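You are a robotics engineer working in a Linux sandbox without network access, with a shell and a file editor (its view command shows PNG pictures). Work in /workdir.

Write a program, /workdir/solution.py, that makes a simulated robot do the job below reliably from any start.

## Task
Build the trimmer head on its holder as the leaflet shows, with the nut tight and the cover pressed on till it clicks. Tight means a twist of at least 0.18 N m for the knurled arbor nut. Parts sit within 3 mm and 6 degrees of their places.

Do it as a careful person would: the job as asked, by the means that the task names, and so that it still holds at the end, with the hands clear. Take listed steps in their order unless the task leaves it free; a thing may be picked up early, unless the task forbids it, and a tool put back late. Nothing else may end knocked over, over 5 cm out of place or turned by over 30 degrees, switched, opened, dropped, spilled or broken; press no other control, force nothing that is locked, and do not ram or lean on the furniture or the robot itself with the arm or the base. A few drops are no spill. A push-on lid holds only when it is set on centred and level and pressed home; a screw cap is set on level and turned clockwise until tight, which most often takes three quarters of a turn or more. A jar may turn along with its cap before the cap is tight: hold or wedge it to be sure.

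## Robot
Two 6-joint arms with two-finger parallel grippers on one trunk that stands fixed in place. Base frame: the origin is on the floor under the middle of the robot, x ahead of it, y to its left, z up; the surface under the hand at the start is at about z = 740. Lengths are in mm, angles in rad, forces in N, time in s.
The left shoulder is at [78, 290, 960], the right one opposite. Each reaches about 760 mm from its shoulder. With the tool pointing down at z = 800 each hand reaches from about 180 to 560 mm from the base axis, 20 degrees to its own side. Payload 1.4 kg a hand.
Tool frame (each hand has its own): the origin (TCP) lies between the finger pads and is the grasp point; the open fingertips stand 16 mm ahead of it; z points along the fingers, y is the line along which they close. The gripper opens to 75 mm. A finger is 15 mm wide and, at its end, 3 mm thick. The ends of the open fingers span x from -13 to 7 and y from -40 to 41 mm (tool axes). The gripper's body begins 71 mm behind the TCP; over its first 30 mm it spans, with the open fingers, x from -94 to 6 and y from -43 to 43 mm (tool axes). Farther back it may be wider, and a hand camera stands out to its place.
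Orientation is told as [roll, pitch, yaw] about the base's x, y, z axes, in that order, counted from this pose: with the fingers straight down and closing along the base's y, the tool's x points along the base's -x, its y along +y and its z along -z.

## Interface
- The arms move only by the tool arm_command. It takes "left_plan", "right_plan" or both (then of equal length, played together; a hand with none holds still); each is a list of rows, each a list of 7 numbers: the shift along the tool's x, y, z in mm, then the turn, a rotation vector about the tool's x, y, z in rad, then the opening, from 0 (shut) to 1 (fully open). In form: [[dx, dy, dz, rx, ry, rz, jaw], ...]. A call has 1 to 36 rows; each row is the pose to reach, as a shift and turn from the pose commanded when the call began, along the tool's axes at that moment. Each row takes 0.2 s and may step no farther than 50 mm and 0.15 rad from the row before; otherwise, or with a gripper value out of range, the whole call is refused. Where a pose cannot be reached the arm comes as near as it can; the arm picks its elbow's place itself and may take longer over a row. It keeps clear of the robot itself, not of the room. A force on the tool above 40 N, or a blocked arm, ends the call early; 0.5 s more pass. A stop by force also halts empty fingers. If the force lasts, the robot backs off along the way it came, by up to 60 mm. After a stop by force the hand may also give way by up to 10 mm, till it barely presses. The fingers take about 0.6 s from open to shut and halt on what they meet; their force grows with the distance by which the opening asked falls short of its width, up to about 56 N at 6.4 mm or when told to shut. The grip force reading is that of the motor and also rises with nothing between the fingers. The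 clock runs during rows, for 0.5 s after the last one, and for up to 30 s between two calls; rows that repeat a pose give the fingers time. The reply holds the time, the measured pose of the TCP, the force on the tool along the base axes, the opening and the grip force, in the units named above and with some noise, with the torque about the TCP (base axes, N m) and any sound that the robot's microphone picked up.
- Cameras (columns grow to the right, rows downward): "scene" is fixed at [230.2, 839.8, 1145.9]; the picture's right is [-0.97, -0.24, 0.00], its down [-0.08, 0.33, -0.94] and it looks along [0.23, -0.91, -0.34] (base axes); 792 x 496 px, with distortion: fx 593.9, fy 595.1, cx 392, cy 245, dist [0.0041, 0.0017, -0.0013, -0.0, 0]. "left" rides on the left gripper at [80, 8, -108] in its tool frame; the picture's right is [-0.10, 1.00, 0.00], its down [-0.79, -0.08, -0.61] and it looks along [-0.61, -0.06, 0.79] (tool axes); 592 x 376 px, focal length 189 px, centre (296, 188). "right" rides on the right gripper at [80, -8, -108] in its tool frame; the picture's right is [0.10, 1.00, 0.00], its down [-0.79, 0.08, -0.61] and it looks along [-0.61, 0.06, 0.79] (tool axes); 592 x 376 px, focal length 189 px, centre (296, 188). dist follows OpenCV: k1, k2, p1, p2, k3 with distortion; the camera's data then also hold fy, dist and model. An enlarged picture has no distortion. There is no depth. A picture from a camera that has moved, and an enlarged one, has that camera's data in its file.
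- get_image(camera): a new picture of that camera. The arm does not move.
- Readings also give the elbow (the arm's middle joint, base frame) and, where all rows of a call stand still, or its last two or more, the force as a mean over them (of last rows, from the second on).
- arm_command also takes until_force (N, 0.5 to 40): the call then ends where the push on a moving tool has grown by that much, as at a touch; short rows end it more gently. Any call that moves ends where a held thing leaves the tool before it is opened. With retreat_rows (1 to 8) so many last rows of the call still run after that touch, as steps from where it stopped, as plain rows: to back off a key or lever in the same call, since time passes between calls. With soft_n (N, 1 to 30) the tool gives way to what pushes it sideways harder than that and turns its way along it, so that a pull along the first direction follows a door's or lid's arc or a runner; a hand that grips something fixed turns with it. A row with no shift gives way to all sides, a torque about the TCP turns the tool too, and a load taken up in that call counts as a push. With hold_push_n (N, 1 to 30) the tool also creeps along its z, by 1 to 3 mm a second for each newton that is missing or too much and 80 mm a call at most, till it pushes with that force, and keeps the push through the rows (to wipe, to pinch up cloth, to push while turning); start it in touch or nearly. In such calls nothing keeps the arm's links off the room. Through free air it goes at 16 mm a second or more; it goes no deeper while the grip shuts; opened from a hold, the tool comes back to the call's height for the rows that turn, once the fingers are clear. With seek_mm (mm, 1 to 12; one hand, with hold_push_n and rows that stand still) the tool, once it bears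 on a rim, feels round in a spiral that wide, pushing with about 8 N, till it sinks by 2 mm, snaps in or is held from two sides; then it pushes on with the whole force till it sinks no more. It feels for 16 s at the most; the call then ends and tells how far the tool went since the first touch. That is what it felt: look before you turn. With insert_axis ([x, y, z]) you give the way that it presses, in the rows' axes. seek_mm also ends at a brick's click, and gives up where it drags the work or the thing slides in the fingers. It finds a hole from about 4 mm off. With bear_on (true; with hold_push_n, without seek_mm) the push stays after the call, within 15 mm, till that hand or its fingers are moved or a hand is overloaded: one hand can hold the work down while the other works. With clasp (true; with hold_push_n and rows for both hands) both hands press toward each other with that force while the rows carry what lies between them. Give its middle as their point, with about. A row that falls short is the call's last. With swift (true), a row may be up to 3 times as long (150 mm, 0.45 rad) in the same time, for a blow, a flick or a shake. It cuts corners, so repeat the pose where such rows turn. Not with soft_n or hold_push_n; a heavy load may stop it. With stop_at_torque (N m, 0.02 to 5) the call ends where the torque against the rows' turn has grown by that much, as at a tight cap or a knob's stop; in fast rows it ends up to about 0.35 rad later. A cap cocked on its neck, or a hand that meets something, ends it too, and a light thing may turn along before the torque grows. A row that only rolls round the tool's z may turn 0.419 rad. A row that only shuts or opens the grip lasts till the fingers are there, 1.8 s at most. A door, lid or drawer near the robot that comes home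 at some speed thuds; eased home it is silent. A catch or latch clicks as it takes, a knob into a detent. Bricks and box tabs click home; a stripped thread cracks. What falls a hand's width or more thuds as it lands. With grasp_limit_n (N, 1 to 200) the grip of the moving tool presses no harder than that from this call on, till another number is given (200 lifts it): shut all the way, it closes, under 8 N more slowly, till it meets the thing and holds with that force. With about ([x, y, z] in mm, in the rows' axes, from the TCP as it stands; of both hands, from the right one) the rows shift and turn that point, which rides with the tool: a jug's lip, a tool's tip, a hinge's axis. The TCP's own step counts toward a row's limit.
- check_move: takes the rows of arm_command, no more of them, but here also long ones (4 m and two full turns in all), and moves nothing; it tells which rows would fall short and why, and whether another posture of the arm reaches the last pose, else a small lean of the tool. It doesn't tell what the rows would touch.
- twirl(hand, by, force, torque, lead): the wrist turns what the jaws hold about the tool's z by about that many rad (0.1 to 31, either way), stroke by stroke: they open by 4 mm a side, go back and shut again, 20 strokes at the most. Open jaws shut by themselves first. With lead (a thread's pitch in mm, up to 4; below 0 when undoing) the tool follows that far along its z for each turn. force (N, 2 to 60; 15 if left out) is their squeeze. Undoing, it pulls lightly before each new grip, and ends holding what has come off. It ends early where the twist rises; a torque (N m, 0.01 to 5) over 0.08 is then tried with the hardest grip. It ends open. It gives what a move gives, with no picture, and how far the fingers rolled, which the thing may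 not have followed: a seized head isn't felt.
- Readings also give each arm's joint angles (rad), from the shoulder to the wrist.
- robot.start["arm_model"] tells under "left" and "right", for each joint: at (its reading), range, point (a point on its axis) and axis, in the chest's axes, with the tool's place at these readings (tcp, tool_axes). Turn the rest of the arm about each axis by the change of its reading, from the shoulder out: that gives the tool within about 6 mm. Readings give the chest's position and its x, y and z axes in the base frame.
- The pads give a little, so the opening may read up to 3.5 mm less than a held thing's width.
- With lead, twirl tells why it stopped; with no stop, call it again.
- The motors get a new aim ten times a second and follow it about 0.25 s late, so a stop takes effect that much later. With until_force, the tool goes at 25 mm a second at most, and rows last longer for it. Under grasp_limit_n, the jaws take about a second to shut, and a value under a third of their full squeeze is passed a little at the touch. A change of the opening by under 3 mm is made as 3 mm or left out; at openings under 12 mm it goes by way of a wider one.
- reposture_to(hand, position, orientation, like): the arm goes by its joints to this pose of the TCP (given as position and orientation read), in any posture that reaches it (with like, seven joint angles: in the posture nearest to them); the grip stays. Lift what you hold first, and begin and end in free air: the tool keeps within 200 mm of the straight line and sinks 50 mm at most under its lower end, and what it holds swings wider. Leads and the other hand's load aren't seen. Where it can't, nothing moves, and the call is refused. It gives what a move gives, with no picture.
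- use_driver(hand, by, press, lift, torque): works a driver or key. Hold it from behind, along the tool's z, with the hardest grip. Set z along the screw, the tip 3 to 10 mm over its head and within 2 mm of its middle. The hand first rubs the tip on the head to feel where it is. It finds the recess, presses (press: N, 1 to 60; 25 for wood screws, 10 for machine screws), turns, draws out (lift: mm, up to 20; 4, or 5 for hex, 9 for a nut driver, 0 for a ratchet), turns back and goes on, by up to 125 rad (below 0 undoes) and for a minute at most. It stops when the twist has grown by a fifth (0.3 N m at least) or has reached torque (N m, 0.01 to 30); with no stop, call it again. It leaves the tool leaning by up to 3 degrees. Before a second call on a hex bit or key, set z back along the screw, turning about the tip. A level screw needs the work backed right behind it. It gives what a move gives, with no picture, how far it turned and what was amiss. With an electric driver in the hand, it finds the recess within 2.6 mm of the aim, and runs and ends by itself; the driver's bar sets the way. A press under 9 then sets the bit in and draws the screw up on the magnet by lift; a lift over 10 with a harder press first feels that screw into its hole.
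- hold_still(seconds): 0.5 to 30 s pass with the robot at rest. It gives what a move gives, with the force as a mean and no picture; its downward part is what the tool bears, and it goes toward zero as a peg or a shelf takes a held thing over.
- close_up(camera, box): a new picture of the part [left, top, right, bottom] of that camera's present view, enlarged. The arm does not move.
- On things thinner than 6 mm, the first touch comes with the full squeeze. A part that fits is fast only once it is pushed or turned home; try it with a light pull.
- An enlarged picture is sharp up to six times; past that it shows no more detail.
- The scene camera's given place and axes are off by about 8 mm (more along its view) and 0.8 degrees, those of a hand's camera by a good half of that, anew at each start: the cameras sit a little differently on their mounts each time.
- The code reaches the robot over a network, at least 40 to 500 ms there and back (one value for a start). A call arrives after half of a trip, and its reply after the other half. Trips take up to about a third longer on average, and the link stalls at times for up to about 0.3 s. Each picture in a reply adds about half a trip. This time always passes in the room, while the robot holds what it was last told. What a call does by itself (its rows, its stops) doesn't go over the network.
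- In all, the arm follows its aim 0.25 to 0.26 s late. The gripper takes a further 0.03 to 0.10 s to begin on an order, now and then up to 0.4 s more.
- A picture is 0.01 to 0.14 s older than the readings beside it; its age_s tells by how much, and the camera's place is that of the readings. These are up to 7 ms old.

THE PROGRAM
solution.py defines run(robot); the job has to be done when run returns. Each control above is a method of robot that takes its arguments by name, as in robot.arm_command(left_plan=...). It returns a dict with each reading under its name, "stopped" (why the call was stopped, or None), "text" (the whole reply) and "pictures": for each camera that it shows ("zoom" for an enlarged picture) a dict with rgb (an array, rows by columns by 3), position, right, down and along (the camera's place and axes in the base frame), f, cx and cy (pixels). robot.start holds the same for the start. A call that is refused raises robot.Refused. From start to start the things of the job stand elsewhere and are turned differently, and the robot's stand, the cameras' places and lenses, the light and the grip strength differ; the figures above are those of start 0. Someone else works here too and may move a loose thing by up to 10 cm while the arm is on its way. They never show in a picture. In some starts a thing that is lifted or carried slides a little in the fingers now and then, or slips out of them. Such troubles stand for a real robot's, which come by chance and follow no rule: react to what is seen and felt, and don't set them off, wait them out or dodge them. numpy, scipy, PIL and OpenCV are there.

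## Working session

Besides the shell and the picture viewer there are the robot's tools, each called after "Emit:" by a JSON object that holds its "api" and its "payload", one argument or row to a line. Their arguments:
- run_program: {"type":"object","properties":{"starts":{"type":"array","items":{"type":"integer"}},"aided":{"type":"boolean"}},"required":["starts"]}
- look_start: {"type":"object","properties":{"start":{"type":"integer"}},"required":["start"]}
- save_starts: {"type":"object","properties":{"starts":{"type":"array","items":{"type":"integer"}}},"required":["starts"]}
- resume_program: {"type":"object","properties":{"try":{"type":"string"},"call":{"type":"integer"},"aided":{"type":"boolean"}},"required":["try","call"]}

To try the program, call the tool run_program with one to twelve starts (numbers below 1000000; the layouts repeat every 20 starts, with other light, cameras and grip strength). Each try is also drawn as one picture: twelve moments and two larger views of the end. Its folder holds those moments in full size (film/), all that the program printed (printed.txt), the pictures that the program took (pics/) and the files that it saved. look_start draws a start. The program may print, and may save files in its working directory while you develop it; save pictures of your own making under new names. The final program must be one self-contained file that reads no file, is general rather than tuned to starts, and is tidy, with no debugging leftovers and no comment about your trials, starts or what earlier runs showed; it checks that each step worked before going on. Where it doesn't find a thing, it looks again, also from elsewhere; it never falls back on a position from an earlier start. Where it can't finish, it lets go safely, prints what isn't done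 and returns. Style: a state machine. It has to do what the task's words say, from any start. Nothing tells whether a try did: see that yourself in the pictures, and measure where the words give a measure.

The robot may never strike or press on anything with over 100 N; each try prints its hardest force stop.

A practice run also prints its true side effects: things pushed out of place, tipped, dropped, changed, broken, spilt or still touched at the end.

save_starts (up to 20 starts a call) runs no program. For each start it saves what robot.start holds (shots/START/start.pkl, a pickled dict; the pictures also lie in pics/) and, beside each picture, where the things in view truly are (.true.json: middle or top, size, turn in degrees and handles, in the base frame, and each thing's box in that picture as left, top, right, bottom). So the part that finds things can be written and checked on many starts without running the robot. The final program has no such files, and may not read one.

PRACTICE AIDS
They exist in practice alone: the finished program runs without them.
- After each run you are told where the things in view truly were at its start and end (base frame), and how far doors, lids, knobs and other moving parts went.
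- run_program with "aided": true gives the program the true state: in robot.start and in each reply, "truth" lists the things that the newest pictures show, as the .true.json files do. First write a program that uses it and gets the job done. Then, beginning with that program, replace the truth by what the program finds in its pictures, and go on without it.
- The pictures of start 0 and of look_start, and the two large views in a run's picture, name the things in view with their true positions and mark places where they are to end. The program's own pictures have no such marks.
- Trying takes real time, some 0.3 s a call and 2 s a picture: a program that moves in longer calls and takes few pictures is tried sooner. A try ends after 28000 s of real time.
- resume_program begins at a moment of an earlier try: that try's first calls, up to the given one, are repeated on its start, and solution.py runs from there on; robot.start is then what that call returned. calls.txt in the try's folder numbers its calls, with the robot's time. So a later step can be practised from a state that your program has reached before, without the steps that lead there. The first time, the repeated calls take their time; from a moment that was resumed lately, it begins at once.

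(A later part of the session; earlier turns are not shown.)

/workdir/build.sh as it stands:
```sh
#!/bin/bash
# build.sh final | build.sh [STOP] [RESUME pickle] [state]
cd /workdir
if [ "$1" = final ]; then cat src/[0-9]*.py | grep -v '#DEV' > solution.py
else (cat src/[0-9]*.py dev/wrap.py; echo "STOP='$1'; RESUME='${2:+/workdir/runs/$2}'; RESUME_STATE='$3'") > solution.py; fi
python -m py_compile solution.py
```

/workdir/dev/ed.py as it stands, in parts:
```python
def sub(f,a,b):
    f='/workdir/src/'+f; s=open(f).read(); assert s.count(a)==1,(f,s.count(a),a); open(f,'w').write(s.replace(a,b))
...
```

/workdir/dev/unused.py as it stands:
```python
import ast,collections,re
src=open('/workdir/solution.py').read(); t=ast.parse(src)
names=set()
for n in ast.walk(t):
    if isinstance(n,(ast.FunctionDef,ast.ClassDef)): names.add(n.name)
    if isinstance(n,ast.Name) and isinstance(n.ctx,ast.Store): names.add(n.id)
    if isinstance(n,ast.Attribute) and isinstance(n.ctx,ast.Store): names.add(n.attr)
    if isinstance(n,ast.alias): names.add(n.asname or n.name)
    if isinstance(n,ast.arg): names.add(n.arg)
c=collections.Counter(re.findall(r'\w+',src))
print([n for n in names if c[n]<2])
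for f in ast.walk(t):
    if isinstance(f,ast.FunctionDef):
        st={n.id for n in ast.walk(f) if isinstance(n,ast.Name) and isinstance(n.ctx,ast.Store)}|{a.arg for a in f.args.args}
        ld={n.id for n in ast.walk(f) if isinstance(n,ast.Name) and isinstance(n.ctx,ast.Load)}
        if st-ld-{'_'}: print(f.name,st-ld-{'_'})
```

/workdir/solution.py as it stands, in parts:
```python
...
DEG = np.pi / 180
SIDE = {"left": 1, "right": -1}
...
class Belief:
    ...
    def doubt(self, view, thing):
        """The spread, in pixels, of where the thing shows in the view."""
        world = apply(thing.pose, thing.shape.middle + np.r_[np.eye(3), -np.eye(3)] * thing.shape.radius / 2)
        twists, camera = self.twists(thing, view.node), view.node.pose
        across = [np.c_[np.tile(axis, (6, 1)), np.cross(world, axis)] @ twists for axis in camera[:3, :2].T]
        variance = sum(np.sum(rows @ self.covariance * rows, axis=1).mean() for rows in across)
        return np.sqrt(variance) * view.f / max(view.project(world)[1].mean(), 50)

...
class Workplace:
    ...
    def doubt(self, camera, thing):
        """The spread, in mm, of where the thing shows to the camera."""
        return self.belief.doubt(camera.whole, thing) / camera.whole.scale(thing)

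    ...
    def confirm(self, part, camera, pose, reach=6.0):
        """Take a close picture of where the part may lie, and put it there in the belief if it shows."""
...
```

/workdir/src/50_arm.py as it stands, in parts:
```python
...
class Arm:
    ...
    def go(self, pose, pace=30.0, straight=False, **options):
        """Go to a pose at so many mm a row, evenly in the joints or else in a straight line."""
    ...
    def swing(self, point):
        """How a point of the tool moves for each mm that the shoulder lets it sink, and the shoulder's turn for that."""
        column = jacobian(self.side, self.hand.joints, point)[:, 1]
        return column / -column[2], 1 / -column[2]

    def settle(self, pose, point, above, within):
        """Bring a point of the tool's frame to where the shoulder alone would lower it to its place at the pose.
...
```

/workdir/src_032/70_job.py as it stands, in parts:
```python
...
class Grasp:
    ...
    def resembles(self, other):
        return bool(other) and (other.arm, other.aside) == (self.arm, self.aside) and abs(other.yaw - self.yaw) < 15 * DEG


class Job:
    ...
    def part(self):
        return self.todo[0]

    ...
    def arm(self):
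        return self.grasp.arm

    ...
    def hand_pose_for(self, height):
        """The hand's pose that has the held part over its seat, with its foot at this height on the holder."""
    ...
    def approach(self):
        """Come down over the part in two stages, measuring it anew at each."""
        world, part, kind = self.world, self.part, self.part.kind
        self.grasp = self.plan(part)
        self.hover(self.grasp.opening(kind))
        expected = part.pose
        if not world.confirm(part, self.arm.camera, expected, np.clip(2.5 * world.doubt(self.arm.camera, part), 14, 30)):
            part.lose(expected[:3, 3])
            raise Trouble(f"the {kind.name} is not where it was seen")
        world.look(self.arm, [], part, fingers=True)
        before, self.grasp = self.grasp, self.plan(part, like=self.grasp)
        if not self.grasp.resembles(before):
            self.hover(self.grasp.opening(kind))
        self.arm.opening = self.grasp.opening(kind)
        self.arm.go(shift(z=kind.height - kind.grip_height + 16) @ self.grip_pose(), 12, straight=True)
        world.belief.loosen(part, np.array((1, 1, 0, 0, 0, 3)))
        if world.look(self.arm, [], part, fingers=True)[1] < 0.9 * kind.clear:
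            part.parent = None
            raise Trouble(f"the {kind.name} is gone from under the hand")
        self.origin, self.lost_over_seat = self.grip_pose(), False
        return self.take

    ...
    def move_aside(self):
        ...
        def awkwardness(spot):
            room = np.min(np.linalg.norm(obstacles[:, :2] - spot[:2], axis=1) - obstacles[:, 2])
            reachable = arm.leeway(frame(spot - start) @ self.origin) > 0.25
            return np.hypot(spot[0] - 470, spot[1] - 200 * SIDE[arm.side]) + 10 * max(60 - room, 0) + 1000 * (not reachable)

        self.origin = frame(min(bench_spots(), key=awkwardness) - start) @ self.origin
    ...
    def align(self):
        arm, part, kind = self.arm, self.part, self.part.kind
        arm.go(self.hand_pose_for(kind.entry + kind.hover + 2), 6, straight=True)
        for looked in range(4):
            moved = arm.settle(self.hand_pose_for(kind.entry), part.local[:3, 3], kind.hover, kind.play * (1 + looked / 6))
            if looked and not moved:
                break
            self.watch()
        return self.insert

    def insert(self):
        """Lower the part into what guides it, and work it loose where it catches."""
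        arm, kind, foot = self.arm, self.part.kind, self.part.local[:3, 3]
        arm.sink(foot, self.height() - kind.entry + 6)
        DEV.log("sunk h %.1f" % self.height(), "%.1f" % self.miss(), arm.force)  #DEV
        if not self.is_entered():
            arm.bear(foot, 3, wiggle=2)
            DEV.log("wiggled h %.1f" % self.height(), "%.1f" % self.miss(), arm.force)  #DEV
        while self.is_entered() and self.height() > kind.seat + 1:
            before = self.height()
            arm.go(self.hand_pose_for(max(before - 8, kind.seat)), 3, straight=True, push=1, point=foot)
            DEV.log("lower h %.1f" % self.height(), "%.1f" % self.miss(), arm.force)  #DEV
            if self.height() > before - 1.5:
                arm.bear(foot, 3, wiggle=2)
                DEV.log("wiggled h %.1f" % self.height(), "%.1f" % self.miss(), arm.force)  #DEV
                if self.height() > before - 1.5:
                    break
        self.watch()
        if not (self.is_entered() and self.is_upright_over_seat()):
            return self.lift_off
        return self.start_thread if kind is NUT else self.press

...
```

```bash
cd /workdir && PYTHONPATH=dev python - <<'EOF'
from ed import *
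sub('50_arm.py', "How a point of the tool moves for each mm that the shoulder lets it sink, and the shoulder's turn for that.", "How a point of the tool moves for each mm that the shoulder lets it sink, and the turn that this takes.")
sub('70_job.py', """        return bool(other) and (other.arm, other.aside) == (self.arm, self.aside) and abs(other.yaw - self.yaw) < 15 * DEG
""", """        same_hold = other is not None and (other.arm, other.aside) == (self.arm, self.aside)
        return same_hold and abs(other.yaw - self.yaw) < 15 * DEG
""")
sub('70_job.py', """        expected = part.pose
        if not world.confirm(part, self.arm.camera, expected, np.clip(2.5 * world.doubt(self.arm.camera, part), 14, 30)):
""", """        expected, reach = part.pose, np.clip(2.5 * world.doubt(self.arm.camera, part), 14, 30)
        if not world.confirm(part, self.arm.camera, expected, reach):
""")
sub('70_job.py', """            return np.hypot(spot[0] - 470, spot[1] - 200 * SIDE[arm.side]) + 10 * max(60 - room, 0) + 1000 * (not reachable)
""", """            off_centre = np.hypot(spot[0] - 470, spot[1] - 200 * SIDE[arm.side])
            return off_centre + 10 * max(60 - room, 0) + 1000 * (not reachable)
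""")
sub('70_job.py', """        arm, part, kind = self.arm, self.part, self.part.kind
        arm.go(self.hand_pose_for(kind.entry + kind.hover + 2), 6, straight=True)
        for looked in range(4):
            moved = arm.settle(self.hand_pose_for(kind.entry), part.local[:3, 3], kind.hover, kind.play * (1 + looked / 6))
""", """        arm, kind, foot = self.arm, self.part.kind, self.part.local[:3, 3]
        arm.go(self.hand_pose_for(kind.entry + kind.hover + 2), 6, straight=True)
        for looked in range(4):
            foot, play = self.part.local[:3, 3], kind.play * (1 + looked / 6)
            moved = arm.settle(self.hand_pose_for(kind.entry), foot, kind.hover, play)
""".replace("arm, kind, foot = self.arm, self.part.kind, self.part.local[:3, 3]","arm, kind = self.arm, self.part.kind"))
EOF
./build.sh final; awk 'length>120{print FNR": "$0}' solution.py; python dev/unused.py; ./build.sh
```

```text
[]
is_warm {'green'}
```

Emit:
{"api": "run_program", "payload": {
  "starts": [101,102,103,104,105,106,107,109,112,113,114,115]
}}

```text
start 101: the program ran to its end; ended at 1175 s after 535 calls; force stops 0; side effects: none; picture: runs/033_start101/film.png
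truly, at the start (base frame, mm): guard cup middle [358.0, 84.0, 746.0], turned -53.0 degrees; spool housing middle [411.0, 304.0, 759.0], turned -51.0 degrees; line eyelet middle [471.0, 197.0, 751.0], turned -100.0 degrees; line eyelet middle [584.0, 145.0, 751.0], turned -64.0 degrees; spool spring middle [421.0, -19.0, 752.0], turned -71.0 degrees; wound spool middle [466.0, -265.0, 771.0], turned -100.0 degrees; knurled arbor nut middle [440.0, -165.0, 751.0], turned -115.0 degrees; spool cover middle [673.0, -280.0, 750.0], turned -126.0 degrees
truly, at the end (base frame, mm): guard cup middle [550.0, 0.0, 784.0], turned -59.0 degrees; spool housing middle [550.0, 0.0, 810.0], turned -88.0 degrees; line eyelet middle [551.0, -45.0, 818.0], turned -89.0 degrees; line eyelet middle [548.0, 45.0, 818.0], turned -88.0 degrees; spool spring middle [549.0, 0.0, 823.0], turned -76.0 degrees; wound spool middle [550.0, 0.0, 831.0], turned -76.0 degrees; knurled arbor nut middle [550.0, 0.0, 806.0], turned -89.0 degrees; spool cover middle [550.0, 0.0, 833.0], turned -96.0 degrees
setback: the spool spring is not where it was seen
the trimmer head is built

start 102: the program ran to its end; ended at 1115 s after 538 calls; force stops 0; side effects: none; picture: runs/033_start102/film.png
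truly, at the start (base frame, mm): guard cup middle [407.0, 183.0, 746.0], turned -107.0 degrees; spool housing middle [433.0, 313.0, 759.0], turned -100.0 degrees; line eyelet middle [575.0, 210.0, 751.0], turned -106.0 degrees; line eyelet middle [551.0, 107.0, 751.0], turned -101.0 degrees; spool spring middle [527.0, -137.0, 752.0], turned -84.0 degrees; wound spool middle [404.0, -234.0, 771.0], turned -83.0 degrees; knurled arbor nut middle [378.0, -30.0, 751.0], turned -106.0 degrees; spool cover middle [555.0, -314.0, 750.0], turned -99.0 degrees
truly, at the end (base frame, mm): guard cup middle [549.0, 0.0, 784.0], turned -136.0 degrees; spool housing middle [550.0, 0.0, 810.0], turned -88.0 degrees; line eyelet middle [551.0, -45.0, 818.0], turned -88.0 degrees; spool spring middle [550.0, 0.0, 823.0], turned -53.0 degrees; wound spool middle [550.0, 0.0, 831.0], turned -61.0 degrees; knurled arbor nut middle [550.0, 0.0, 806.0], turned -121.0 degrees; spool cover middle [550.0, 0.0, 833.0], turned -71.0 degrees
setback: the arbor nut is not where it was seen
the trimmer head is built

start 103: the program ran to its end; ended at 1277 s after 576 calls; force stops 0; side effects: none; picture: runs/033_start103/film.png
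truly, at the start (base frame, mm): guard cup middle [376.0, 86.0, 746.0], turned -98.0 degrees; spool housing middle [492.0, 307.0, 759.0], turned -92.0 degrees; line eyelet middle [481.0, 178.0, 751.0], turned -99.0 degrees; line eyelet middle [589.0, 141.0, 751.0], turned -68.0 degrees; spool spring middle [451.0, -39.0, 752.0], turned -123.0 degrees; wound spool middle [465.0, -288.0, 771.0], turned -110.0 degrees; knurled arbor nut middle [391.0, -112.0, 751.0], turned -121.0 degrees; spool cover middle [613.0, -312.0, 750.0], turned -62.0 degrees
truly, at the end (base frame, mm): guard cup middle [550.0, 0.0, 784.0], turned -117.0 degrees; spool housing middle [550.0, 0.0, 810.0], turned -88.0 degrees; line eyelet middle [552.0, -45.0, 818.0], turned -87.0 degrees; line eyelet middle [548.0, 45.0, 818.0], turned -88.0 degrees; spool spring middle [550.0, 0.0, 823.0], turned -114.0 degrees; wound spool middle [550.0, 0.0, 831.0], turned -67.0 degrees; knurled arbor nut middle [550.0, 0.0, 806.0], turned -129.0 degrees; spool cover middle [550.0, 0.0, 833.0], turned -32.0 degrees
the trimmer head is built

start 104: the program ran to its end; ended at 1291 s after 575 calls; force stops 0; side effects: none; picture: runs/033_start104/film.png
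truly, at the start (base frame, mm): guard cup middle [350.0, 112.0, 746.0], turned -96.0 degrees; spool housing middle [471.0, 319.0, 759.0], turned -75.0 degrees; line eyelet middle [591.0, 117.0, 751.0], turned -93.0 degrees; line eyelet middle [491.0, 94.0, 751.0], turned -112.0 degrees; spool spring middle [464.0, -71.0, 752.0], turned -58.0 degrees; wound spool middle [408.0, -275.0, 771.0], turned -109.0 degrees; knurled arbor nut middle [495.0, -195.0, 751.0], turned -126.0 degrees; spool cover middle [615.0, -232.0, 750.0], turned -93.0 degrees
truly, at the end (base frame, mm): guard cup middle [549.0, 0.0, 784.0], turned -112.0 degrees; spool housing middle [550.0, 0.0, 810.0], turned -92.0 degrees; line eyelet middle [548.0, -46.0, 818.0], turned -93.0 degrees; line eyelet middle [552.0, 44.0, 818.0], turned -92.0 degrees; spool spring middle [549.0, 0.0, 823.0], turned -69.0 degrees; wound spool middle [550.0, 0.0, 831.0], turned -85.0 degrees; knurled arbor nut middle [550.0, 0.0, 806.0], turned -71.0 degrees; spool cover middle [550.0, 0.0, 833.0], turned -70.0 degrees
the trimmer head is built

start 105: the program ran to its end; ended at 1144 s after 552 calls; force stops 0; side effects: none; picture: runs/033_start105/film.png
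truly, at the start (base frame, mm): guard cup middle [374.0, 24.0, 746.0], turned -107.0 degrees; spool housing middle [599.0, 334.0, 759.0], turned -103.0 degrees; line eyelet middle [616.0, 210.0, 751.0], turned -93.0 degrees; line eyelet middle [456.0, 130.0, 751.0], turned -91.0 degrees; spool spring middle [514.0, -123.0, 752.0], turned -92.0 degrees; wound spool middle [411.0, -238.0, 771.0], turned -81.0 degrees; knurled arbor nut middle [468.0, -107.0, 751.0], turned -55.0 degrees; spool cover middle [565.0, -266.0, 750.0], turned -90.0 degrees
truly, at the end (base frame, mm): guard cup middle [550.0, 0.0, 784.0], turned -121.0 degrees; spool housing middle [550.0, 0.0, 810.0], turned -88.0 degrees; line eyelet middle [549.0, 44.0, 818.0], turned -89.0 degrees; line eyelet middle [551.0, -46.0, 818.0], turned -88.0 degrees; spool spring middle [549.0, 0.0, 823.0], turned -66.0 degrees; wound spool middle [550.0, 0.0, 831.0], turned -51.0 degrees; knurled arbor nut middle [550.0, 0.0, 806.0], turned -31.0 degrees; spool cover middle [550.0, 0.0, 833.0], turned -67.0 degrees
setback: the guard cup is not where it was seen
the trimmer head is built

start 106: the program ran to its end; ended at 1266 s after 599 calls; force stops 0; side effects: none; picture: runs/033_start106/film.png
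truly, at the start (base frame, mm): guard cup middle [358.0, 92.0, 746.0], turned -68.0 degrees; spool housing middle [486.0, 329.0, 759.0], turned -114.0 degrees; line eyelet middle [582.0, 209.0, 751.0], turned -63.0 degrees; line eyelet middle [449.0, 121.0, 751.0], turned -56.0 degrees; spool spring middle [437.0, -14.0, 752.0], turned -90.0 degrees; wound spool middle [414.0, -276.0, 771.0], turned -84.0 degrees; knurled arbor nut middle [333.0, -24.0, 751.0], turned -130.0 degrees; spool cover middle [648.0, -232.0, 750.0], turned -116.0 degrees
truly, at the end (base frame, mm): guard cup middle [549.0, 0.0, 784.0], turned -80.0 degrees; spool housing middle [550.0, 0.0, 810.0], turned -88.0 degrees; line eyelet middle [552.0, -45.0, 818.0], turned -88.0 degrees; line eyelet middle [548.0, 45.0, 818.0], turned -88.0 degrees; spool spring middle [550.0, 0.0, 823.0], turned -75.0 degrees; wound spool middle [550.0, 0.0, 831.0], turned -62.0 degrees; knurled arbor nut middle [550.0, 0.0, 806.0], turned -131.0 degrees; spool cover middle [550.0, 0.0, 833.0], turned -93.0 degrees
the trimmer head is built

start 107: the program ran to its end; ended at 1189 s after 548 calls; force stops 0; side effects: none; picture: runs/033_start107/film.png
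truly, at the start (base frame, mm): guard cup middle [473.0, 126.0, 746.0], turned -117.0 degrees; spool housing middle [584.0, 273.0, 759.0], turned -100.0 degrees; line eyelet middle [512.0, 194.0, 751.0], turned -65.0 degrees; line eyelet middle [596.0, 139.0, 751.0], turned -58.0 degrees; spool spring middle [495.0, -137.0, 752.0], turned -113.0 degrees; wound spool middle [428.0, -227.0, 771.0], turned -93.0 degrees; knurled arbor nut middle [413.0, -108.0, 751.0], turned -122.0 degrees; spool cover middle [600.0, -324.0, 750.0], turned -76.0 degrees
truly, at the end (base frame, mm): guard cup middle [549.0, 0.0, 784.0], turned -136.0 degrees; spool housing middle [550.0, 0.0, 810.0], turned -88.0 degrees; line eyelet middle [549.0, 45.0, 818.0], turned -89.0 degrees; line eyelet middle [552.0, -45.0, 818.0], turned -87.0 degrees; spool spring middle [550.0, 0.0, 823.0], turned -53.0 degrees; wound spool middle [550.0, 0.0, 831.0], turned -68.0 degrees; knurled arbor nut middle [550.0, 0.0, 806.0], turned -103.0 degrees; spool cover middle [550.0, 0.0, 833.0], turned -43.0 degrees
setback: the spool housing is not where it was seen
the trimmer head is built

start 109: the program ran to its end; ended at 1112 s after 517 calls; force stops 0; side effects: none; picture: runs/033_start109/film.png
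truly, at the start (base frame, mm): guard cup middle [470.0, 178.0, 746.0], turned -118.0 degrees; spool housing middle [562.0, 313.0, 759.0], turned -98.0 degrees; line eyelet middle [617.0, 176.0, 751.0], turned -69.0 degrees; line eyelet middle [426.0, 53.0, 751.0], turned -128.0 degrees; spool spring middle [545.0, -142.0, 752.0], turned -115.0 degrees; wound spool middle [423.0, -240.0, 771.0], turned -77.0 degrees; knurled arbor nut middle [456.0, -14.0, 751.0], turned -107.0 degrees; spool cover middle [562.0, -240.0, 750.0], turned -92.0 degrees
truly, at the end (base frame, mm): guard cup middle [549.0, 0.0, 784.0], turned -137.0 degrees; spool housing middle [550.0, 0.0, 810.0], turned -88.0 degrees; line eyelet middle [552.0, -46.0, 818.0], turned -88.0 degrees; line eyelet middle [549.0, 45.0, 818.0], turned -88.0 degrees; spool spring middle [549.0, 0.0, 823.0], turned -94.0 degrees; wound spool middle [549.0, -1.0, 831.0], turned -48.0 degrees; knurled arbor nut middle [550.0, 0.0, 806.0], turned -85.0 degrees; spool cover middle [550.0, 0.0, 833.0], turned -69.0 degrees
the trimmer head is built

start 112: the program ran to its end; ended at 1027 s after 521 calls; force stops 0; side effects: none; picture: runs/033_start112/film.png
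truly, at the start (base frame, mm): guard cup middle [423.0, 150.0, 746.0], turned -117.0 degrees; spool housing middle [472.0, 309.0, 759.0], turned -85.0 degrees; line eyelet middle [493.0, 161.0, 751.0], turned -75.0 degrees; line eyelet middle [570.0, 178.0, 751.0], turned -58.0 degrees; spool spring middle [607.0, -111.0, 752.0], turned -66.0 degrees; wound spool middle [438.0, -234.0, 771.0], turned -115.0 degrees; knurled arbor nut middle [459.0, -115.0, 751.0], turned -76.0 degrees; spool cover middle [688.0, -281.0, 750.0], turned -126.0 degrees
truly, at the end (base frame, mm): guard cup middle [550.0, 0.0, 784.0], turned -155.0 degrees; spool housing middle [550.0, 0.0, 810.0], turned -88.0 degrees; line eyelet middle [549.0, 44.0, 818.0], turned -88.0 degrees; spool spring middle [549.0, 0.0, 823.0], turned -87.0 degrees; wound spool middle [549.0, -1.0, 831.0], turned -96.0 degrees; knurled arbor nut middle [550.0, 0.0, 806.0], turned -55.0 degrees; spool cover middle [550.0, 0.0, 833.0], turned -96.0 degrees
setback: the arbor nut is not where it was seen
the trimmer head is built

start 113: the program ran to its end; ended at 1038 s after 496 calls; force stops 0; side effects: none; picture: runs/033_start113/film.png
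truly, at the start (base frame, mm): guard cup middle [471.0, 180.0, 746.0], turned -96.0 degrees; spool housing middle [428.0, 303.0, 759.0], turned -113.0 degrees; line eyelet middle [455.0, 48.0, 751.0], turned -100.0 degrees; line eyelet middle [612.0, 107.0, 751.0], turned -97.0 degrees; spool spring middle [542.0, -175.0, 752.0], turned -55.0 degrees; wound spool middle [468.0, -269.0, 771.0], turned -87.0 degrees; knurled arbor nut middle [459.0, -51.0, 751.0], turned -72.0 degrees; spool cover middle [608.0, -303.0, 750.0], turned -119.0 degrees
truly, at the end (base frame, mm): guard cup middle [550.0, 0.0, 784.0], turned -150.0 degrees; spool housing middle [550.0, 0.0, 810.0], turned -88.0 degrees; line eyelet middle [552.0, -46.0, 818.0], turned -88.0 degrees; spool spring middle [549.0, 0.0, 823.0], turned -3.0 degrees; wound spool middle [549.0, -1.0, 831.0], turned -51.0 degrees; knurled arbor nut middle [550.0, 0.0, 806.0], turned -63.0 degrees; spool cover middle [550.0, 0.0, 833.0], turned -88.0 degrees
the trimmer head is built

start 114: the program ran to its end; ended at 1134 s after 536 calls; force stops 0; side effects: none; picture: runs/033_start114/film.png
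truly, at the start (base frame, mm): guard cup middle [435.0, 71.0, 746.0], turned -95.0 degrees; spool housing middle [512.0, 280.0, 759.0], turned -104.0 degrees; line eyelet middle [613.0, 104.0, 751.0], turned -54.0 degrees; line eyelet middle [453.0, 125.0, 751.0], turned -111.0 degrees; spool spring middle [474.0, -133.0, 752.0], turned -91.0 degrees; wound spool middle [452.0, -297.0, 771.0], turned -84.0 degrees; knurled arbor nut middle [408.0, -64.0, 751.0], turned -109.0 degrees; spool cover middle [661.0, -278.0, 750.0], turned -74.0 degrees
truly, at the end (base frame, mm): guard cup middle [551.0, 0.0, 784.0], turned -105.0 degrees; spool housing middle [550.0, 0.0, 810.0], turned -88.0 degrees; line eyelet middle [551.0, -45.0, 818.0], turned -88.0 degrees; line eyelet middle [548.0, 45.0, 818.0], turned -88.0 degrees; spool spring middle [550.0, 0.0, 823.0], turned -101.0 degrees; wound spool middle [550.0, 0.0, 831.0], turned -56.0 degrees; knurled arbor nut middle [550.0, 0.0, 806.0], turned -94.0 degrees; spool cover middle [550.0, 0.0, 833.0], turned -44.0 degrees
the trimmer head is built

start 115: the program ran to its end; ended at 1032 s after 521 calls; force stops 0; side effects: none; picture: runs/033_start115/film.png
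truly, at the start (base frame, mm): guard cup middle [471.0, 155.0, 746.0], turned -63.0 degrees; spool housing middle [528.0, 281.0, 759.0], turned -49.0 degrees; line eyelet middle [633.0, 74.0, 751.0], turned -76.0 degrees; line eyelet middle [457.0, 47.0, 751.0], turned -124.0 degrees; spool spring middle [403.0, -60.0, 752.0], turned -52.0 degrees; wound spool middle [405.0, -249.0, 771.0], turned -52.0 degrees; knurled arbor nut middle [476.0, -124.0, 751.0], turned -87.0 degrees; spool cover middle [559.0, -286.0, 750.0], turned -78.0 degrees
truly, at the end (base frame, mm): guard cup middle [549.0, 0.0, 784.0], turned -76.0 degrees; spool housing middle [550.0, 0.0, 810.0], turned -88.0 degrees; line eyelet middle [551.0, -46.0, 818.0], turned -88.0 degrees; line eyelet middle [548.0, 45.0, 818.0], turned -89.0 degrees; spool spring middle [549.0, 0.0, 823.0], turned -42.0 degrees; wound spool middle [549.0, -1.0, 831.0], turned -23.0 degrees; spool cover middle [550.0, 0.0, 833.0], turned -47.0 degrees
the trimmer head is built
```

```bash
cd /workdir && python dev/summ.py 033; cat runs/033_start102/printed.txt; ls runs/033_start102 | grep -v '^[vs][0-9]'
```

```text
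start101 cal(124) cup(73)w@38.0 hous(65)@51.1 nut(467)wLw@55.5 eyel(92)w@67.2 eyel(69)@67.2 spri(114)R@70.3 spoo(84)@59.7 cove(80)ppp@82.0
    wind [-2.1 -5.8 -4.5] [3.5 2.8 2.6] tq [0.14, 0.42, 0.25, 0.14, 0.36]
     [387 905s] SETBACK the spool spring is not where it was seen
start102 cal(117) cup(73)@38.0 hous(78)w@50.9 nut(488)Rw@55.2 eyel(77)ww@67.3 eyel(55)@67.2 spri(75)w@71.6 spoo(59)@59.7 cove(86)wppp@82.1
    wind [-0.9 -6.1 -3.6] [5.7 2.1 5. ] tq [0.25, 0.25, 0.04, 0.34, 0.33]
     [120 283s] SETBACK the arbor nut is not where it was seen
start103 cal(120) cup(90)@37.9 hous(271)wLw@51.0 nut(459)w@55.3 eyel(55)@67.3 eyel(57)@67.2 spri(73)w@71.8 spoo(62)@59.6 cove(83)wwppp@81.9
    wind [-1.4 -3.9 -1.9] [7.1 4.7 4. ] tq [0.04, 0.26, 0.17, 0.28, 0.3]
start104 cal(117) cup(107)wp@38.1 hous(88)w@51.0 nut(618)ww@55.2 eyel(74)w@67.0 eyel(74)w@67.2 spri(56)@71.3 spoo(76)w@59.7 cove(74)ppp@82.1
    wind [-16.6  -5.7 -12.4] [ 8.6  6.3 14.4] tq [0.24, 0.17, 0.22, 0.3, 0.46]
start105 cal(110) cup(150)R@38.0 hous(75)@50.9 nut(434)wLww@55.2 eyel(76)w@67.0 eyel(64)w@67.2 spri(75)w@70.7 spoo(69)w@59.8 cove(84)wwppp@82.0
    wind [-5.8 -4.  -3.5] [1.6 3.8 4. ] tq [0.08, 0.33, 0.29, 0.21, 0.34]
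     [35 116s] SETBACK the guard cup is not where it was seen
start106 cal(121) cup(80)@38.0 hous(266)wLw@51.0 nut(396)ww@55.1 eyel(65)w@67.2 eyel(89)wwww@67.0 spri(72)w@70.7 spoo(67)w@59.6 cove(103)wppp@82.0
    wind [-1.2 -3.5 -3.7] [3.5 2.5 4.2] tq [-0.01, 0.03, 0.12, 0.44, 0.34]
start107 cal(121) cup(68)@38.0 hous(163)Rw@51.1 nut(464)ww@55.1 eyel(72)w@67.1 eyel(61)w@67.1 spri(86)w@70.5 spoo(69)@59.5 cove(78)ppp@81.9
    wind [-0.8 -4.9 -3. ] [5.6 1.8 4.1] tq [0.23, 0.31, 0.21, 0.23, 0.35]
     [80 197s] SETBACK the spool housing is not where it was seen
start109 cal(120) cup(94)@38.0 hous(75)w@51.0 nut(458)ww@55.1 eyel(77)w@67.1 eyel(51)@67.0 spri(87)w@70.7 spoo(72)w@59.6 cove(70)ppp@82.0
    wind [-1.7 -2.7 -1.8] [6.4 3.9 4.4] tq [0.23, 0.34, 0.26, 0.09, 0.36]
start112 cal(118) cup(77)w@38.0 hous(61)@51.0 nut(447)Rww@55.0 eyel(53)@67.1 eyel(60)w@67.1 spri(67)@71.7 spoo(66)w@59.8 cove(72)ppp@82.0
    wind [-5.6 -8.4 -4.9] [4.  1.6 3.2] tq [0.21, 0.41, 0.26, 0.18, 0.35]
     [120 268s] SETBACK the arbor nut is not where it was seen
start113 cal(117) cup(54)@37.9 hous(65)@51.0 nut(414)ww@55.3 eyel(59)@67.2 eyel(104)@67.0 spri(73)w@70.6 spoo(58)@59.8 cove(88)wwppp@82.0
    wind [-2.8 -2.2 -2.1] [5.1 6.4 3.5] tq [0.07, 0.3, 0.29]
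start114 cal(119) cup(86)w@38.0 hous(72)@51.0 nut(426)w@55.0 eyel(107)w@67.2 eyel(82)@67.0 spri(61)@71.4 spoo(76)ww@59.5 cove(98)wwwppp@81.9
    wind [-1.4 -5.1 -4.8] [4.9 2.  5.3] tq [0.27, 0.36, 0.21, 0.04, 0.36]
start115 cal(117) cup(58)w@38.0 hous(61)@51.0 nut(368)ww@55.2 eyel(130)@67.1 eyel(67)w@67.0 spri(75)w@70.6 spoo(70)w@59.5 cove(79)wppp@81.9
    wind [-1.8 -2.2 -3. ] [4.2 3.3 4.3] tq [0.02, 0.37, 0.28, 0.08, 0.34]
setback: the arbor nut is not where it was seen
the trimmer head is built
calls.txt
film
film.png
log.txt
pics
printed.txt
solution.py
track.pkl
```

View /workdir/runs/033_start102/film.png

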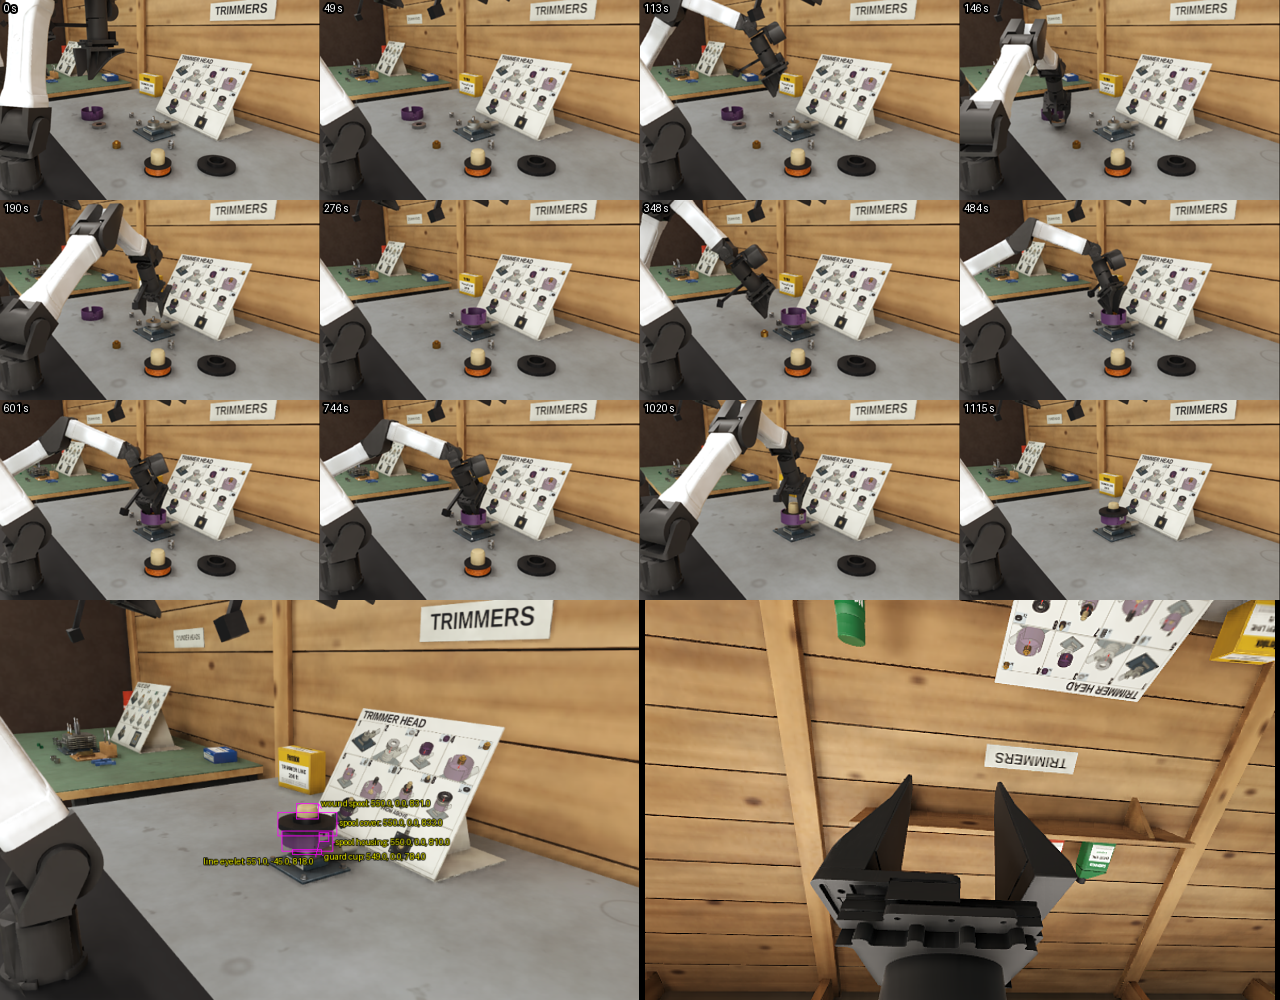

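```bash
cd /workdir && grep -n -E '== .*nut|wind|watch|plan' runs/033_start104/log.txt | sed -n '/approach:nut/,/check:nut/p' | cut -d: -f2- | cut -c1-150 | awk 'NR<70 || NR>110' | head -120
```

```text
[134 312s] == approach:nut
[134 312s] plan arbor nut right [  2. -24.  28.   0.   0.  30.]
[141 326s] plan arbor nut right [  0.5 -24.   28.    0.    0.   30. ]
[144 329s] == take:nut
[151 341s] == carry:nut
[157 349s] watch h 87.7 [-0.9  -4.04] tilt 1.2 [-0.1  -0.28 -0.01]
[157 349s] == align:nut
[164 364s] watch h 76.1 [ 2.62 -0.22] tilt 0.4 [-1.2 -1.5 -0.9]
[168 370s] watch h 75.7 [ 1.03 -0.03] tilt 0.1 [-2.6 -1.4 -0.8]
[172 376s] watch h 71.8 [-0.07  0.7 ] tilt 0.3 [ 2.2  1.5 -0.8]
[172 376s] == insert:nut
[179 393s] watch h 64.1 [-0.03 -0.16] tilt 0.3 [1.32 0.69 3.42]
[179 393s] == start_thread:nut
[180 398s]   wind [ 1.4 -1.1  1.9  0.1 -0.2 -0. ] [-2.33 -3.51  0.98] 0.07 26.0
[180 398s] == screw:nut
[182 405s]   wind [ 1.8  0.7  3.4 -0.  -0.8 -0.2] [-5.32 -1.47 -0.28] -0.02 41.2
[190 424s] watch h 63.5 [0.34 0.6 ] tilt 0.6 [7.3 2.5 0.4]
[192 433s]   wind [ -2.6  -3.3 -11.5   0.3   1.7   0.1] [-2.64 -4.08  0.39] 0.05 26.0
[194 440s]   wind [-3.5 -1.6  1.6 -0.1  0.7 -0.2] [-5.37 -1.9   0.  ] -0.07 41.2
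[204 478s]   wind [ -4.   -2.5 -12.4   0.3   1.9   0.3] [-3.09 -4.63  0.08] 0.11 26.0
[206 485s]   wind [ 5.   2.6 12.1  1.2 -1.3  0.2] [-5.27 -1.8   0.6 ] -0.02 41.2
[209 496s]   wind [-3.1 -2.9 -7.9 -0.1  1.5  0.2] [-2.8  -4.37 -0.23] 0.07 26.0
[211 503s]   wind [ 0.9  0.7  3.1  0.3 -0.4 -0.2] [-5.17 -1.72 -0.18] -0.05 41.2
[216 521s]   wind [-2.8 -2.7 -1.5 -0.3  1.3  0.6] [-4.13 -4.79  0.16] 0.07 25.8
[218 528s]   wind [ 2.4  0.3  3.2  0.1 -0.4 -0.1] [-5.24 -1.46  0.12] -0.04 40.9
[223 547s]   wind [-3.2 -3.3 -5.8 -0.2  1.1  0.4] [-3.33 -4.59 -0.05] 0.07 26.0
[225 554s]   wind [-0.6  0.1  4.   0.3 -0.3 -0.1] [-5.76 -1.78 -0.61] -0.01 41.2
[229 558s] watch h 61.1 [0.36 0.57] tilt 0.6 [-3.4 -0.3 -1.1]
[231 566s]   wind [-3.4 -3.  -1.4 -0.3  1.1  0.7] [-2.23 -3.63  0.  ] 0.08 25.8
[233 573s]   wind [ 1.7  0.1  3.8  0.2 -0.2  0.1] [-5.76 -2.1   0.29] -0.03 40.9
[243 612s]   wind [-3.3 -3.  -6.1  0.   1.6  0.4] [-2.9  -4.15  0.06] 0.05 26.0
[245 618s]   wind [ 8.6  4.5 14.4  1.6 -2.5 -0. ] [-3.32 -0.41  1.26] -0.06 40.9
[254 653s]   wind [-4.2 -2.8 -7.8  0.1  1.7  0.3] [-3.65 -5.05  0.24] 0.04 26.0
[256 660s]   wind [ 5.6  2.9 14.3  1.1 -1.4 -0. ] [-5.31 -1.55  0.38] -0.03 41.2
[259 671s]   wind [-3.1 -3.  -3.8 -0.2  1.5  0.4] [-3.86 -4.52  0.15] 0.05 26.0
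[261 677s]   wind [ 1.2 -0.3  2.7  0.1 -0.2 -0.2] [-6.   -2.28 -0.08] -0.04 41.2
[263 684s]   wind [-4.2 -2.6 -3.4 -0.5  1.   0.3] [-3.78 -4.79  0.16] 0.06 26.0
[265 691s]   wind [ 1.7 -0.8  3.   0.2 -0.2  0.1] [-6.02 -2.05 -0.47] -0.08 40.9
[273 711s] watch h 58.7 [0.24 0.36] tilt 0.6 [-0.9  0.4  0.5]
[275 719s]   wind [-2.6 -1.9 -3.5  0.2  1.2  0.3] [-3.53 -4.63 -0.15] 0.07 26.0
[277 726s]   wind [-0.2 -0.4  2.2  0.2  0.2 -0.3] [-5.84 -2.18 -0.27] -0.05 41.2
[279 733s]   wind [-3.4 -1.5 -4.2 -0.1  1.2  0.2] [-2.54 -4.4   0.2 ] 0.06 26.0
[281 740s]   wind [ 0.4  0.   1.2 -0.1 -0.1  0. ] [-6.09 -1.99 -0.37] -0.03 41.2
[283 747s]   wind [-4.1 -1.5 -6.8  0.1  1.3  0.3] [-4.13 -5.26 -0.08] 0.06 26.0
[285 753s]   wind [-0.7  0.2  1.8  0.1  0.1 -0. ] [-5.99 -2.25  0.05] -0.08 41.2
[287 760s]   wind [-3.  -1.8 -5.5  0.   1.2  0.1] [-4.91 -4.61  0.44] 0.09 26.0
[289 767s]   wind [-0.3 -0.4  1.6 -0.   0.1  0.1] [-6.08 -2.14 -0.23] -0.08 41.2
[291 774s]   wind [-3.1 -1.4 -4.5 -0.2  1.3  0.2] [-4.98 -5.45  0.14] 0.05 26.0
[293 781s]   wind [-0.5  0.7  0.1 -0.1 -0.1  0. ] [-5.32 -1.94 -0.32] -0.05 41.2
[296 781s] watch h 56.3 [-0.05 -0.06] tilt 0.7 [-5.32 -1.94 -0.32]
[298 789s]   wind [ 1.3 -1.  -3.4  0.6  0.5 -0. ] [-3.66 -5.19  0.22] 0.07 26.3
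[300 796s]   wind [-1.  -0.2  0.2  0.1 -0.1 -0.1] [-5.99 -1.84 -0.39] -0.02 41.2
[302 803s]   wind [-0.7 -0.5 -4.1  0.7  0.5 -0. ] [-3.92 -4.86  0.14] 0.06 26.3
[304 809s]   wind [-0.5  0.8  0.3  0.2  0.1 -0. ] [-5.52 -1.84 -0.28] -0.08 41.2
[307 809s] watch h 55.5 [-0.02 -0.06] tilt 0.9 [-5.52 -1.84 -0.28]
[307 809s] == tighten:nut
[308 813s]   wind [-3.4  4.4 -6.3  0.2  0.4  0.9] [5.   2.26 0.3 ] 0.0 41.2
[309 815s]   wind [-5.7  3.4 -7.  -0.2  1.1  0.9] [ 3.69  1.9  -0.09] 0.03 41.2
[310 817s]   wind [-7.7  1.4 -8.6 -0.3  2.   1. ] [ 3.29  2.08 -0.27] 0.02 41.2
[311 819s]   wind [-6.4  0.5 -9.2 -0.7  2.   0.7] [ 3.04  1.6  -0.64] 0.05 41.2
[312 821s]   wind [-2.2  1.2 -7.5 -0.6  0.6  0.5] [ 3.95  2.01 -0.59] 0.04 41.2
[313 823s]   wind [-2.9  0.4 -6.9 -0.6  0.8  0.4] [-2.42 -2.   -0.44] 0.07 41.2
[314 825s]   wind [-3.7  0.2 -6.9 -0.4  0.5  0.4] [-2.73 -1.85  0.03] 0.02 41.2
[315 827s]   wind [-0.9  2.   1.2  0.3 -0.1  0.5] [-3.14 -2.64  0.48] 0.05 41.2
[316 829s]   wind [-0.9  1.7  0.3 -0.   0.2  0.2] [-4.05 -3.87  0.48] 0.03 41.2
[317 831s]   wind [-1.4  2.2  0.9 -0.1 -0.1  0.5] [-4.25 -3.91 -0.38] 0.03 41.2
[318 833s]   wind [-1.1  0.   0.1  0.2 -0.2  0.5] [-3.64 -4.32 -0.24] 0.01 41.2
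[320 839s]   wind [-0.5  2.4  3.1  0.6 -0.6  0.2] [-4.49 -1.26  0.05] -0.03 41.2
[327 860s]   wind [-9.6 -0.7 -5.  -0.7  1.7  1.1] [1.35 0.56 1.61] 0.06 26.3
```

```bash
cd /workdir && sed -n '/take:housing/,/check:housing/p' runs/033_start103/log.txt | cut -c1-150
```

```text
[89 229s] == take:housing
[93 244s]    settle 3 h -0.8 [-0.77 -0.18] [-1.03 -3.12 -1.05 -2.17 -0.44  1.31]
[93 244s] grip error [-1.2 -0.2 -0.8  0.   0.3 -0. ] [-1.2  0.6 -1. ]
[95 247s] gap 4.0 [-0.75 -0.11  0.2 ]
[98 248s]   v031 x1 l:hous 34 | s:hous 41
[98 248s] in hand [-12.4  -3.1  -1.9  -0.1  -0.1   2.3] 4.0
[98 248s] == carry:housing
[103 256s]   v032 x1 l:hold 44,hous 37 | s:hold 42,hous 43
[103 256s] watch h 77.7 [8.07 8.28] tilt 0.8 [ 0.81 -0.44  0.56]
[103 256s] == align:housing
[112 290s]    settle 7 h 12.7 [ 2.55 -1.44] [-1.08 20.   14.62 19.5  -7.4   6.01]
[114 290s]   v033 x1 l:hold 47,hous 38 | s:hold 42,hous 46
[114 290s] watch h 69.3 [ 6.58 -2.36] tilt 1.8 [-1.3  0.5  2. ]
[122 322s]    settle 7 h 13.6 [ 3.07 -1.34] [ -0.3   20.    17.93  20.   -17.08   9.85]
[124 322s]   v034 x1 l:hold 48,hous 38 | s:hold 43,hous 47
[124 322s] watch h 69.3 [ 6.56 -2.86] tilt 1.6 [-1.9  2.6  4. ]
[132 354s]    settle 7 h 14.5 [ 2.75 -2.06] [  0.95  20.    20.    20.   -16.84  10.79]
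[134 354s]   v035 x1 l:hold 47,hous 38 | s:hold 43,hous 46
[134 354s] watch h 69.3 [ 6.18 -3.51] tilt 1.5 [-2.3  1.   4.4]
[142 387s]    settle 7 h 14.0 [ 2.61 -2.11] [  1.12  20.    18.33  20.   -17.75   9.94]
[144 387s]   v036 x1 l:hold 47,hous 38 | s:hold 43,hous 46
[144 387s] watch h 69.3 [ 5.61 -4.09] tilt 1.4 [-1.7  1.8  4.2]
[144 387s] == insert:housing
[145 391s] sunk h 68.1 6.9 [-3.57  2.36  7.3 ]
[146 397s] wiggled h 68.1 6.5 [-2.72  2.3   4.83]
[148 397s]   v037 x1 l:hold 48,hous 39 | s:hold 43,hous 46
[148 397s] watch h 69.2 [ 5.66 -4.15] tilt 1.2 [-2.72  2.3   4.83]
[148 397s] == lift_off:housing
[151 399s]   v038 x1 l:hold 48,hous 37 | s:hold 43,hous 45
[151 399s] watch h 66.7 [-2.04 -1.35] tilt 1.6 [-1.57  1.67 -0.81]
[151 399s] == align:housing
[160 432s]    settle 7 h -0.4 [-1.44  0.29] [ 0.03 -5.08  4.32  7.57 -5.74  3.96]
[162 432s]   v039 x1 l:hold 48,hous 36 | s:hold 44,hous 47
[162 432s] watch h 55.4 [-2.15  0.33] tilt 1.0 [-1.1  1.8 -0.8]
[168 457s]    settle 6 h 7.1 [-0.74  0.27] [-0.62 -8.73 -3.45 -3.04  1.28 -0.07]
[170 457s]   v040 x1 l:hold 47,hous 36 | s:hold 43,hous 48
[170 457s] watch h 61.5 [ 0.65 -1.61] tilt 0.5 [-1.6  0.6 -0.5]
[172 466s]    settle 2 h 7.7 [ 0.4  -0.63] [-0.92 -7.88  0.09 -7.06  0.88 -0.54]
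[174 466s]   v041 x1 l:hold 48,hous 36 | s:hold 44,hous 46
[174 466s] watch h 62.8 [ 2.11 -1.85] tilt 0.3 [-1.6  0.9 -1.4]
[174 466s]    settle 0 h 7.8 [ 0.38 -0.62] [-0.92 -7.88  0.09 -7.06  0.88 -0.54]
[174 466s] == insert:housing
[175 469s] sunk h 56.5 1.2 [ 0.29 -0.11  0.5 ]
[176 475s] wiggled h 52.6 1.7 [-2.51  2.3  -0.03]
[177 476s] lower h 50.8 0.6 [ 3.05 -2.2   1.65]
[179 476s]   v042 x1 l:hold 46,hous 36 | s:hold 45,hous 47
[179 476s] watch h 51.3 [-0.    0.47] tilt 0.5 [ 3.05 -2.2   1.65]
[179 476s] == press:housing
[179 476s] == release:housing
[183 481s]   v043 x1 l:hold 47,hous 37 | s:hold 46,hous 48
[183 481s] watch h 51.0 [-0.    0.53] tilt 0.1 [-0.82  0.44 -1.15]
[183 481s] == check:housing
```

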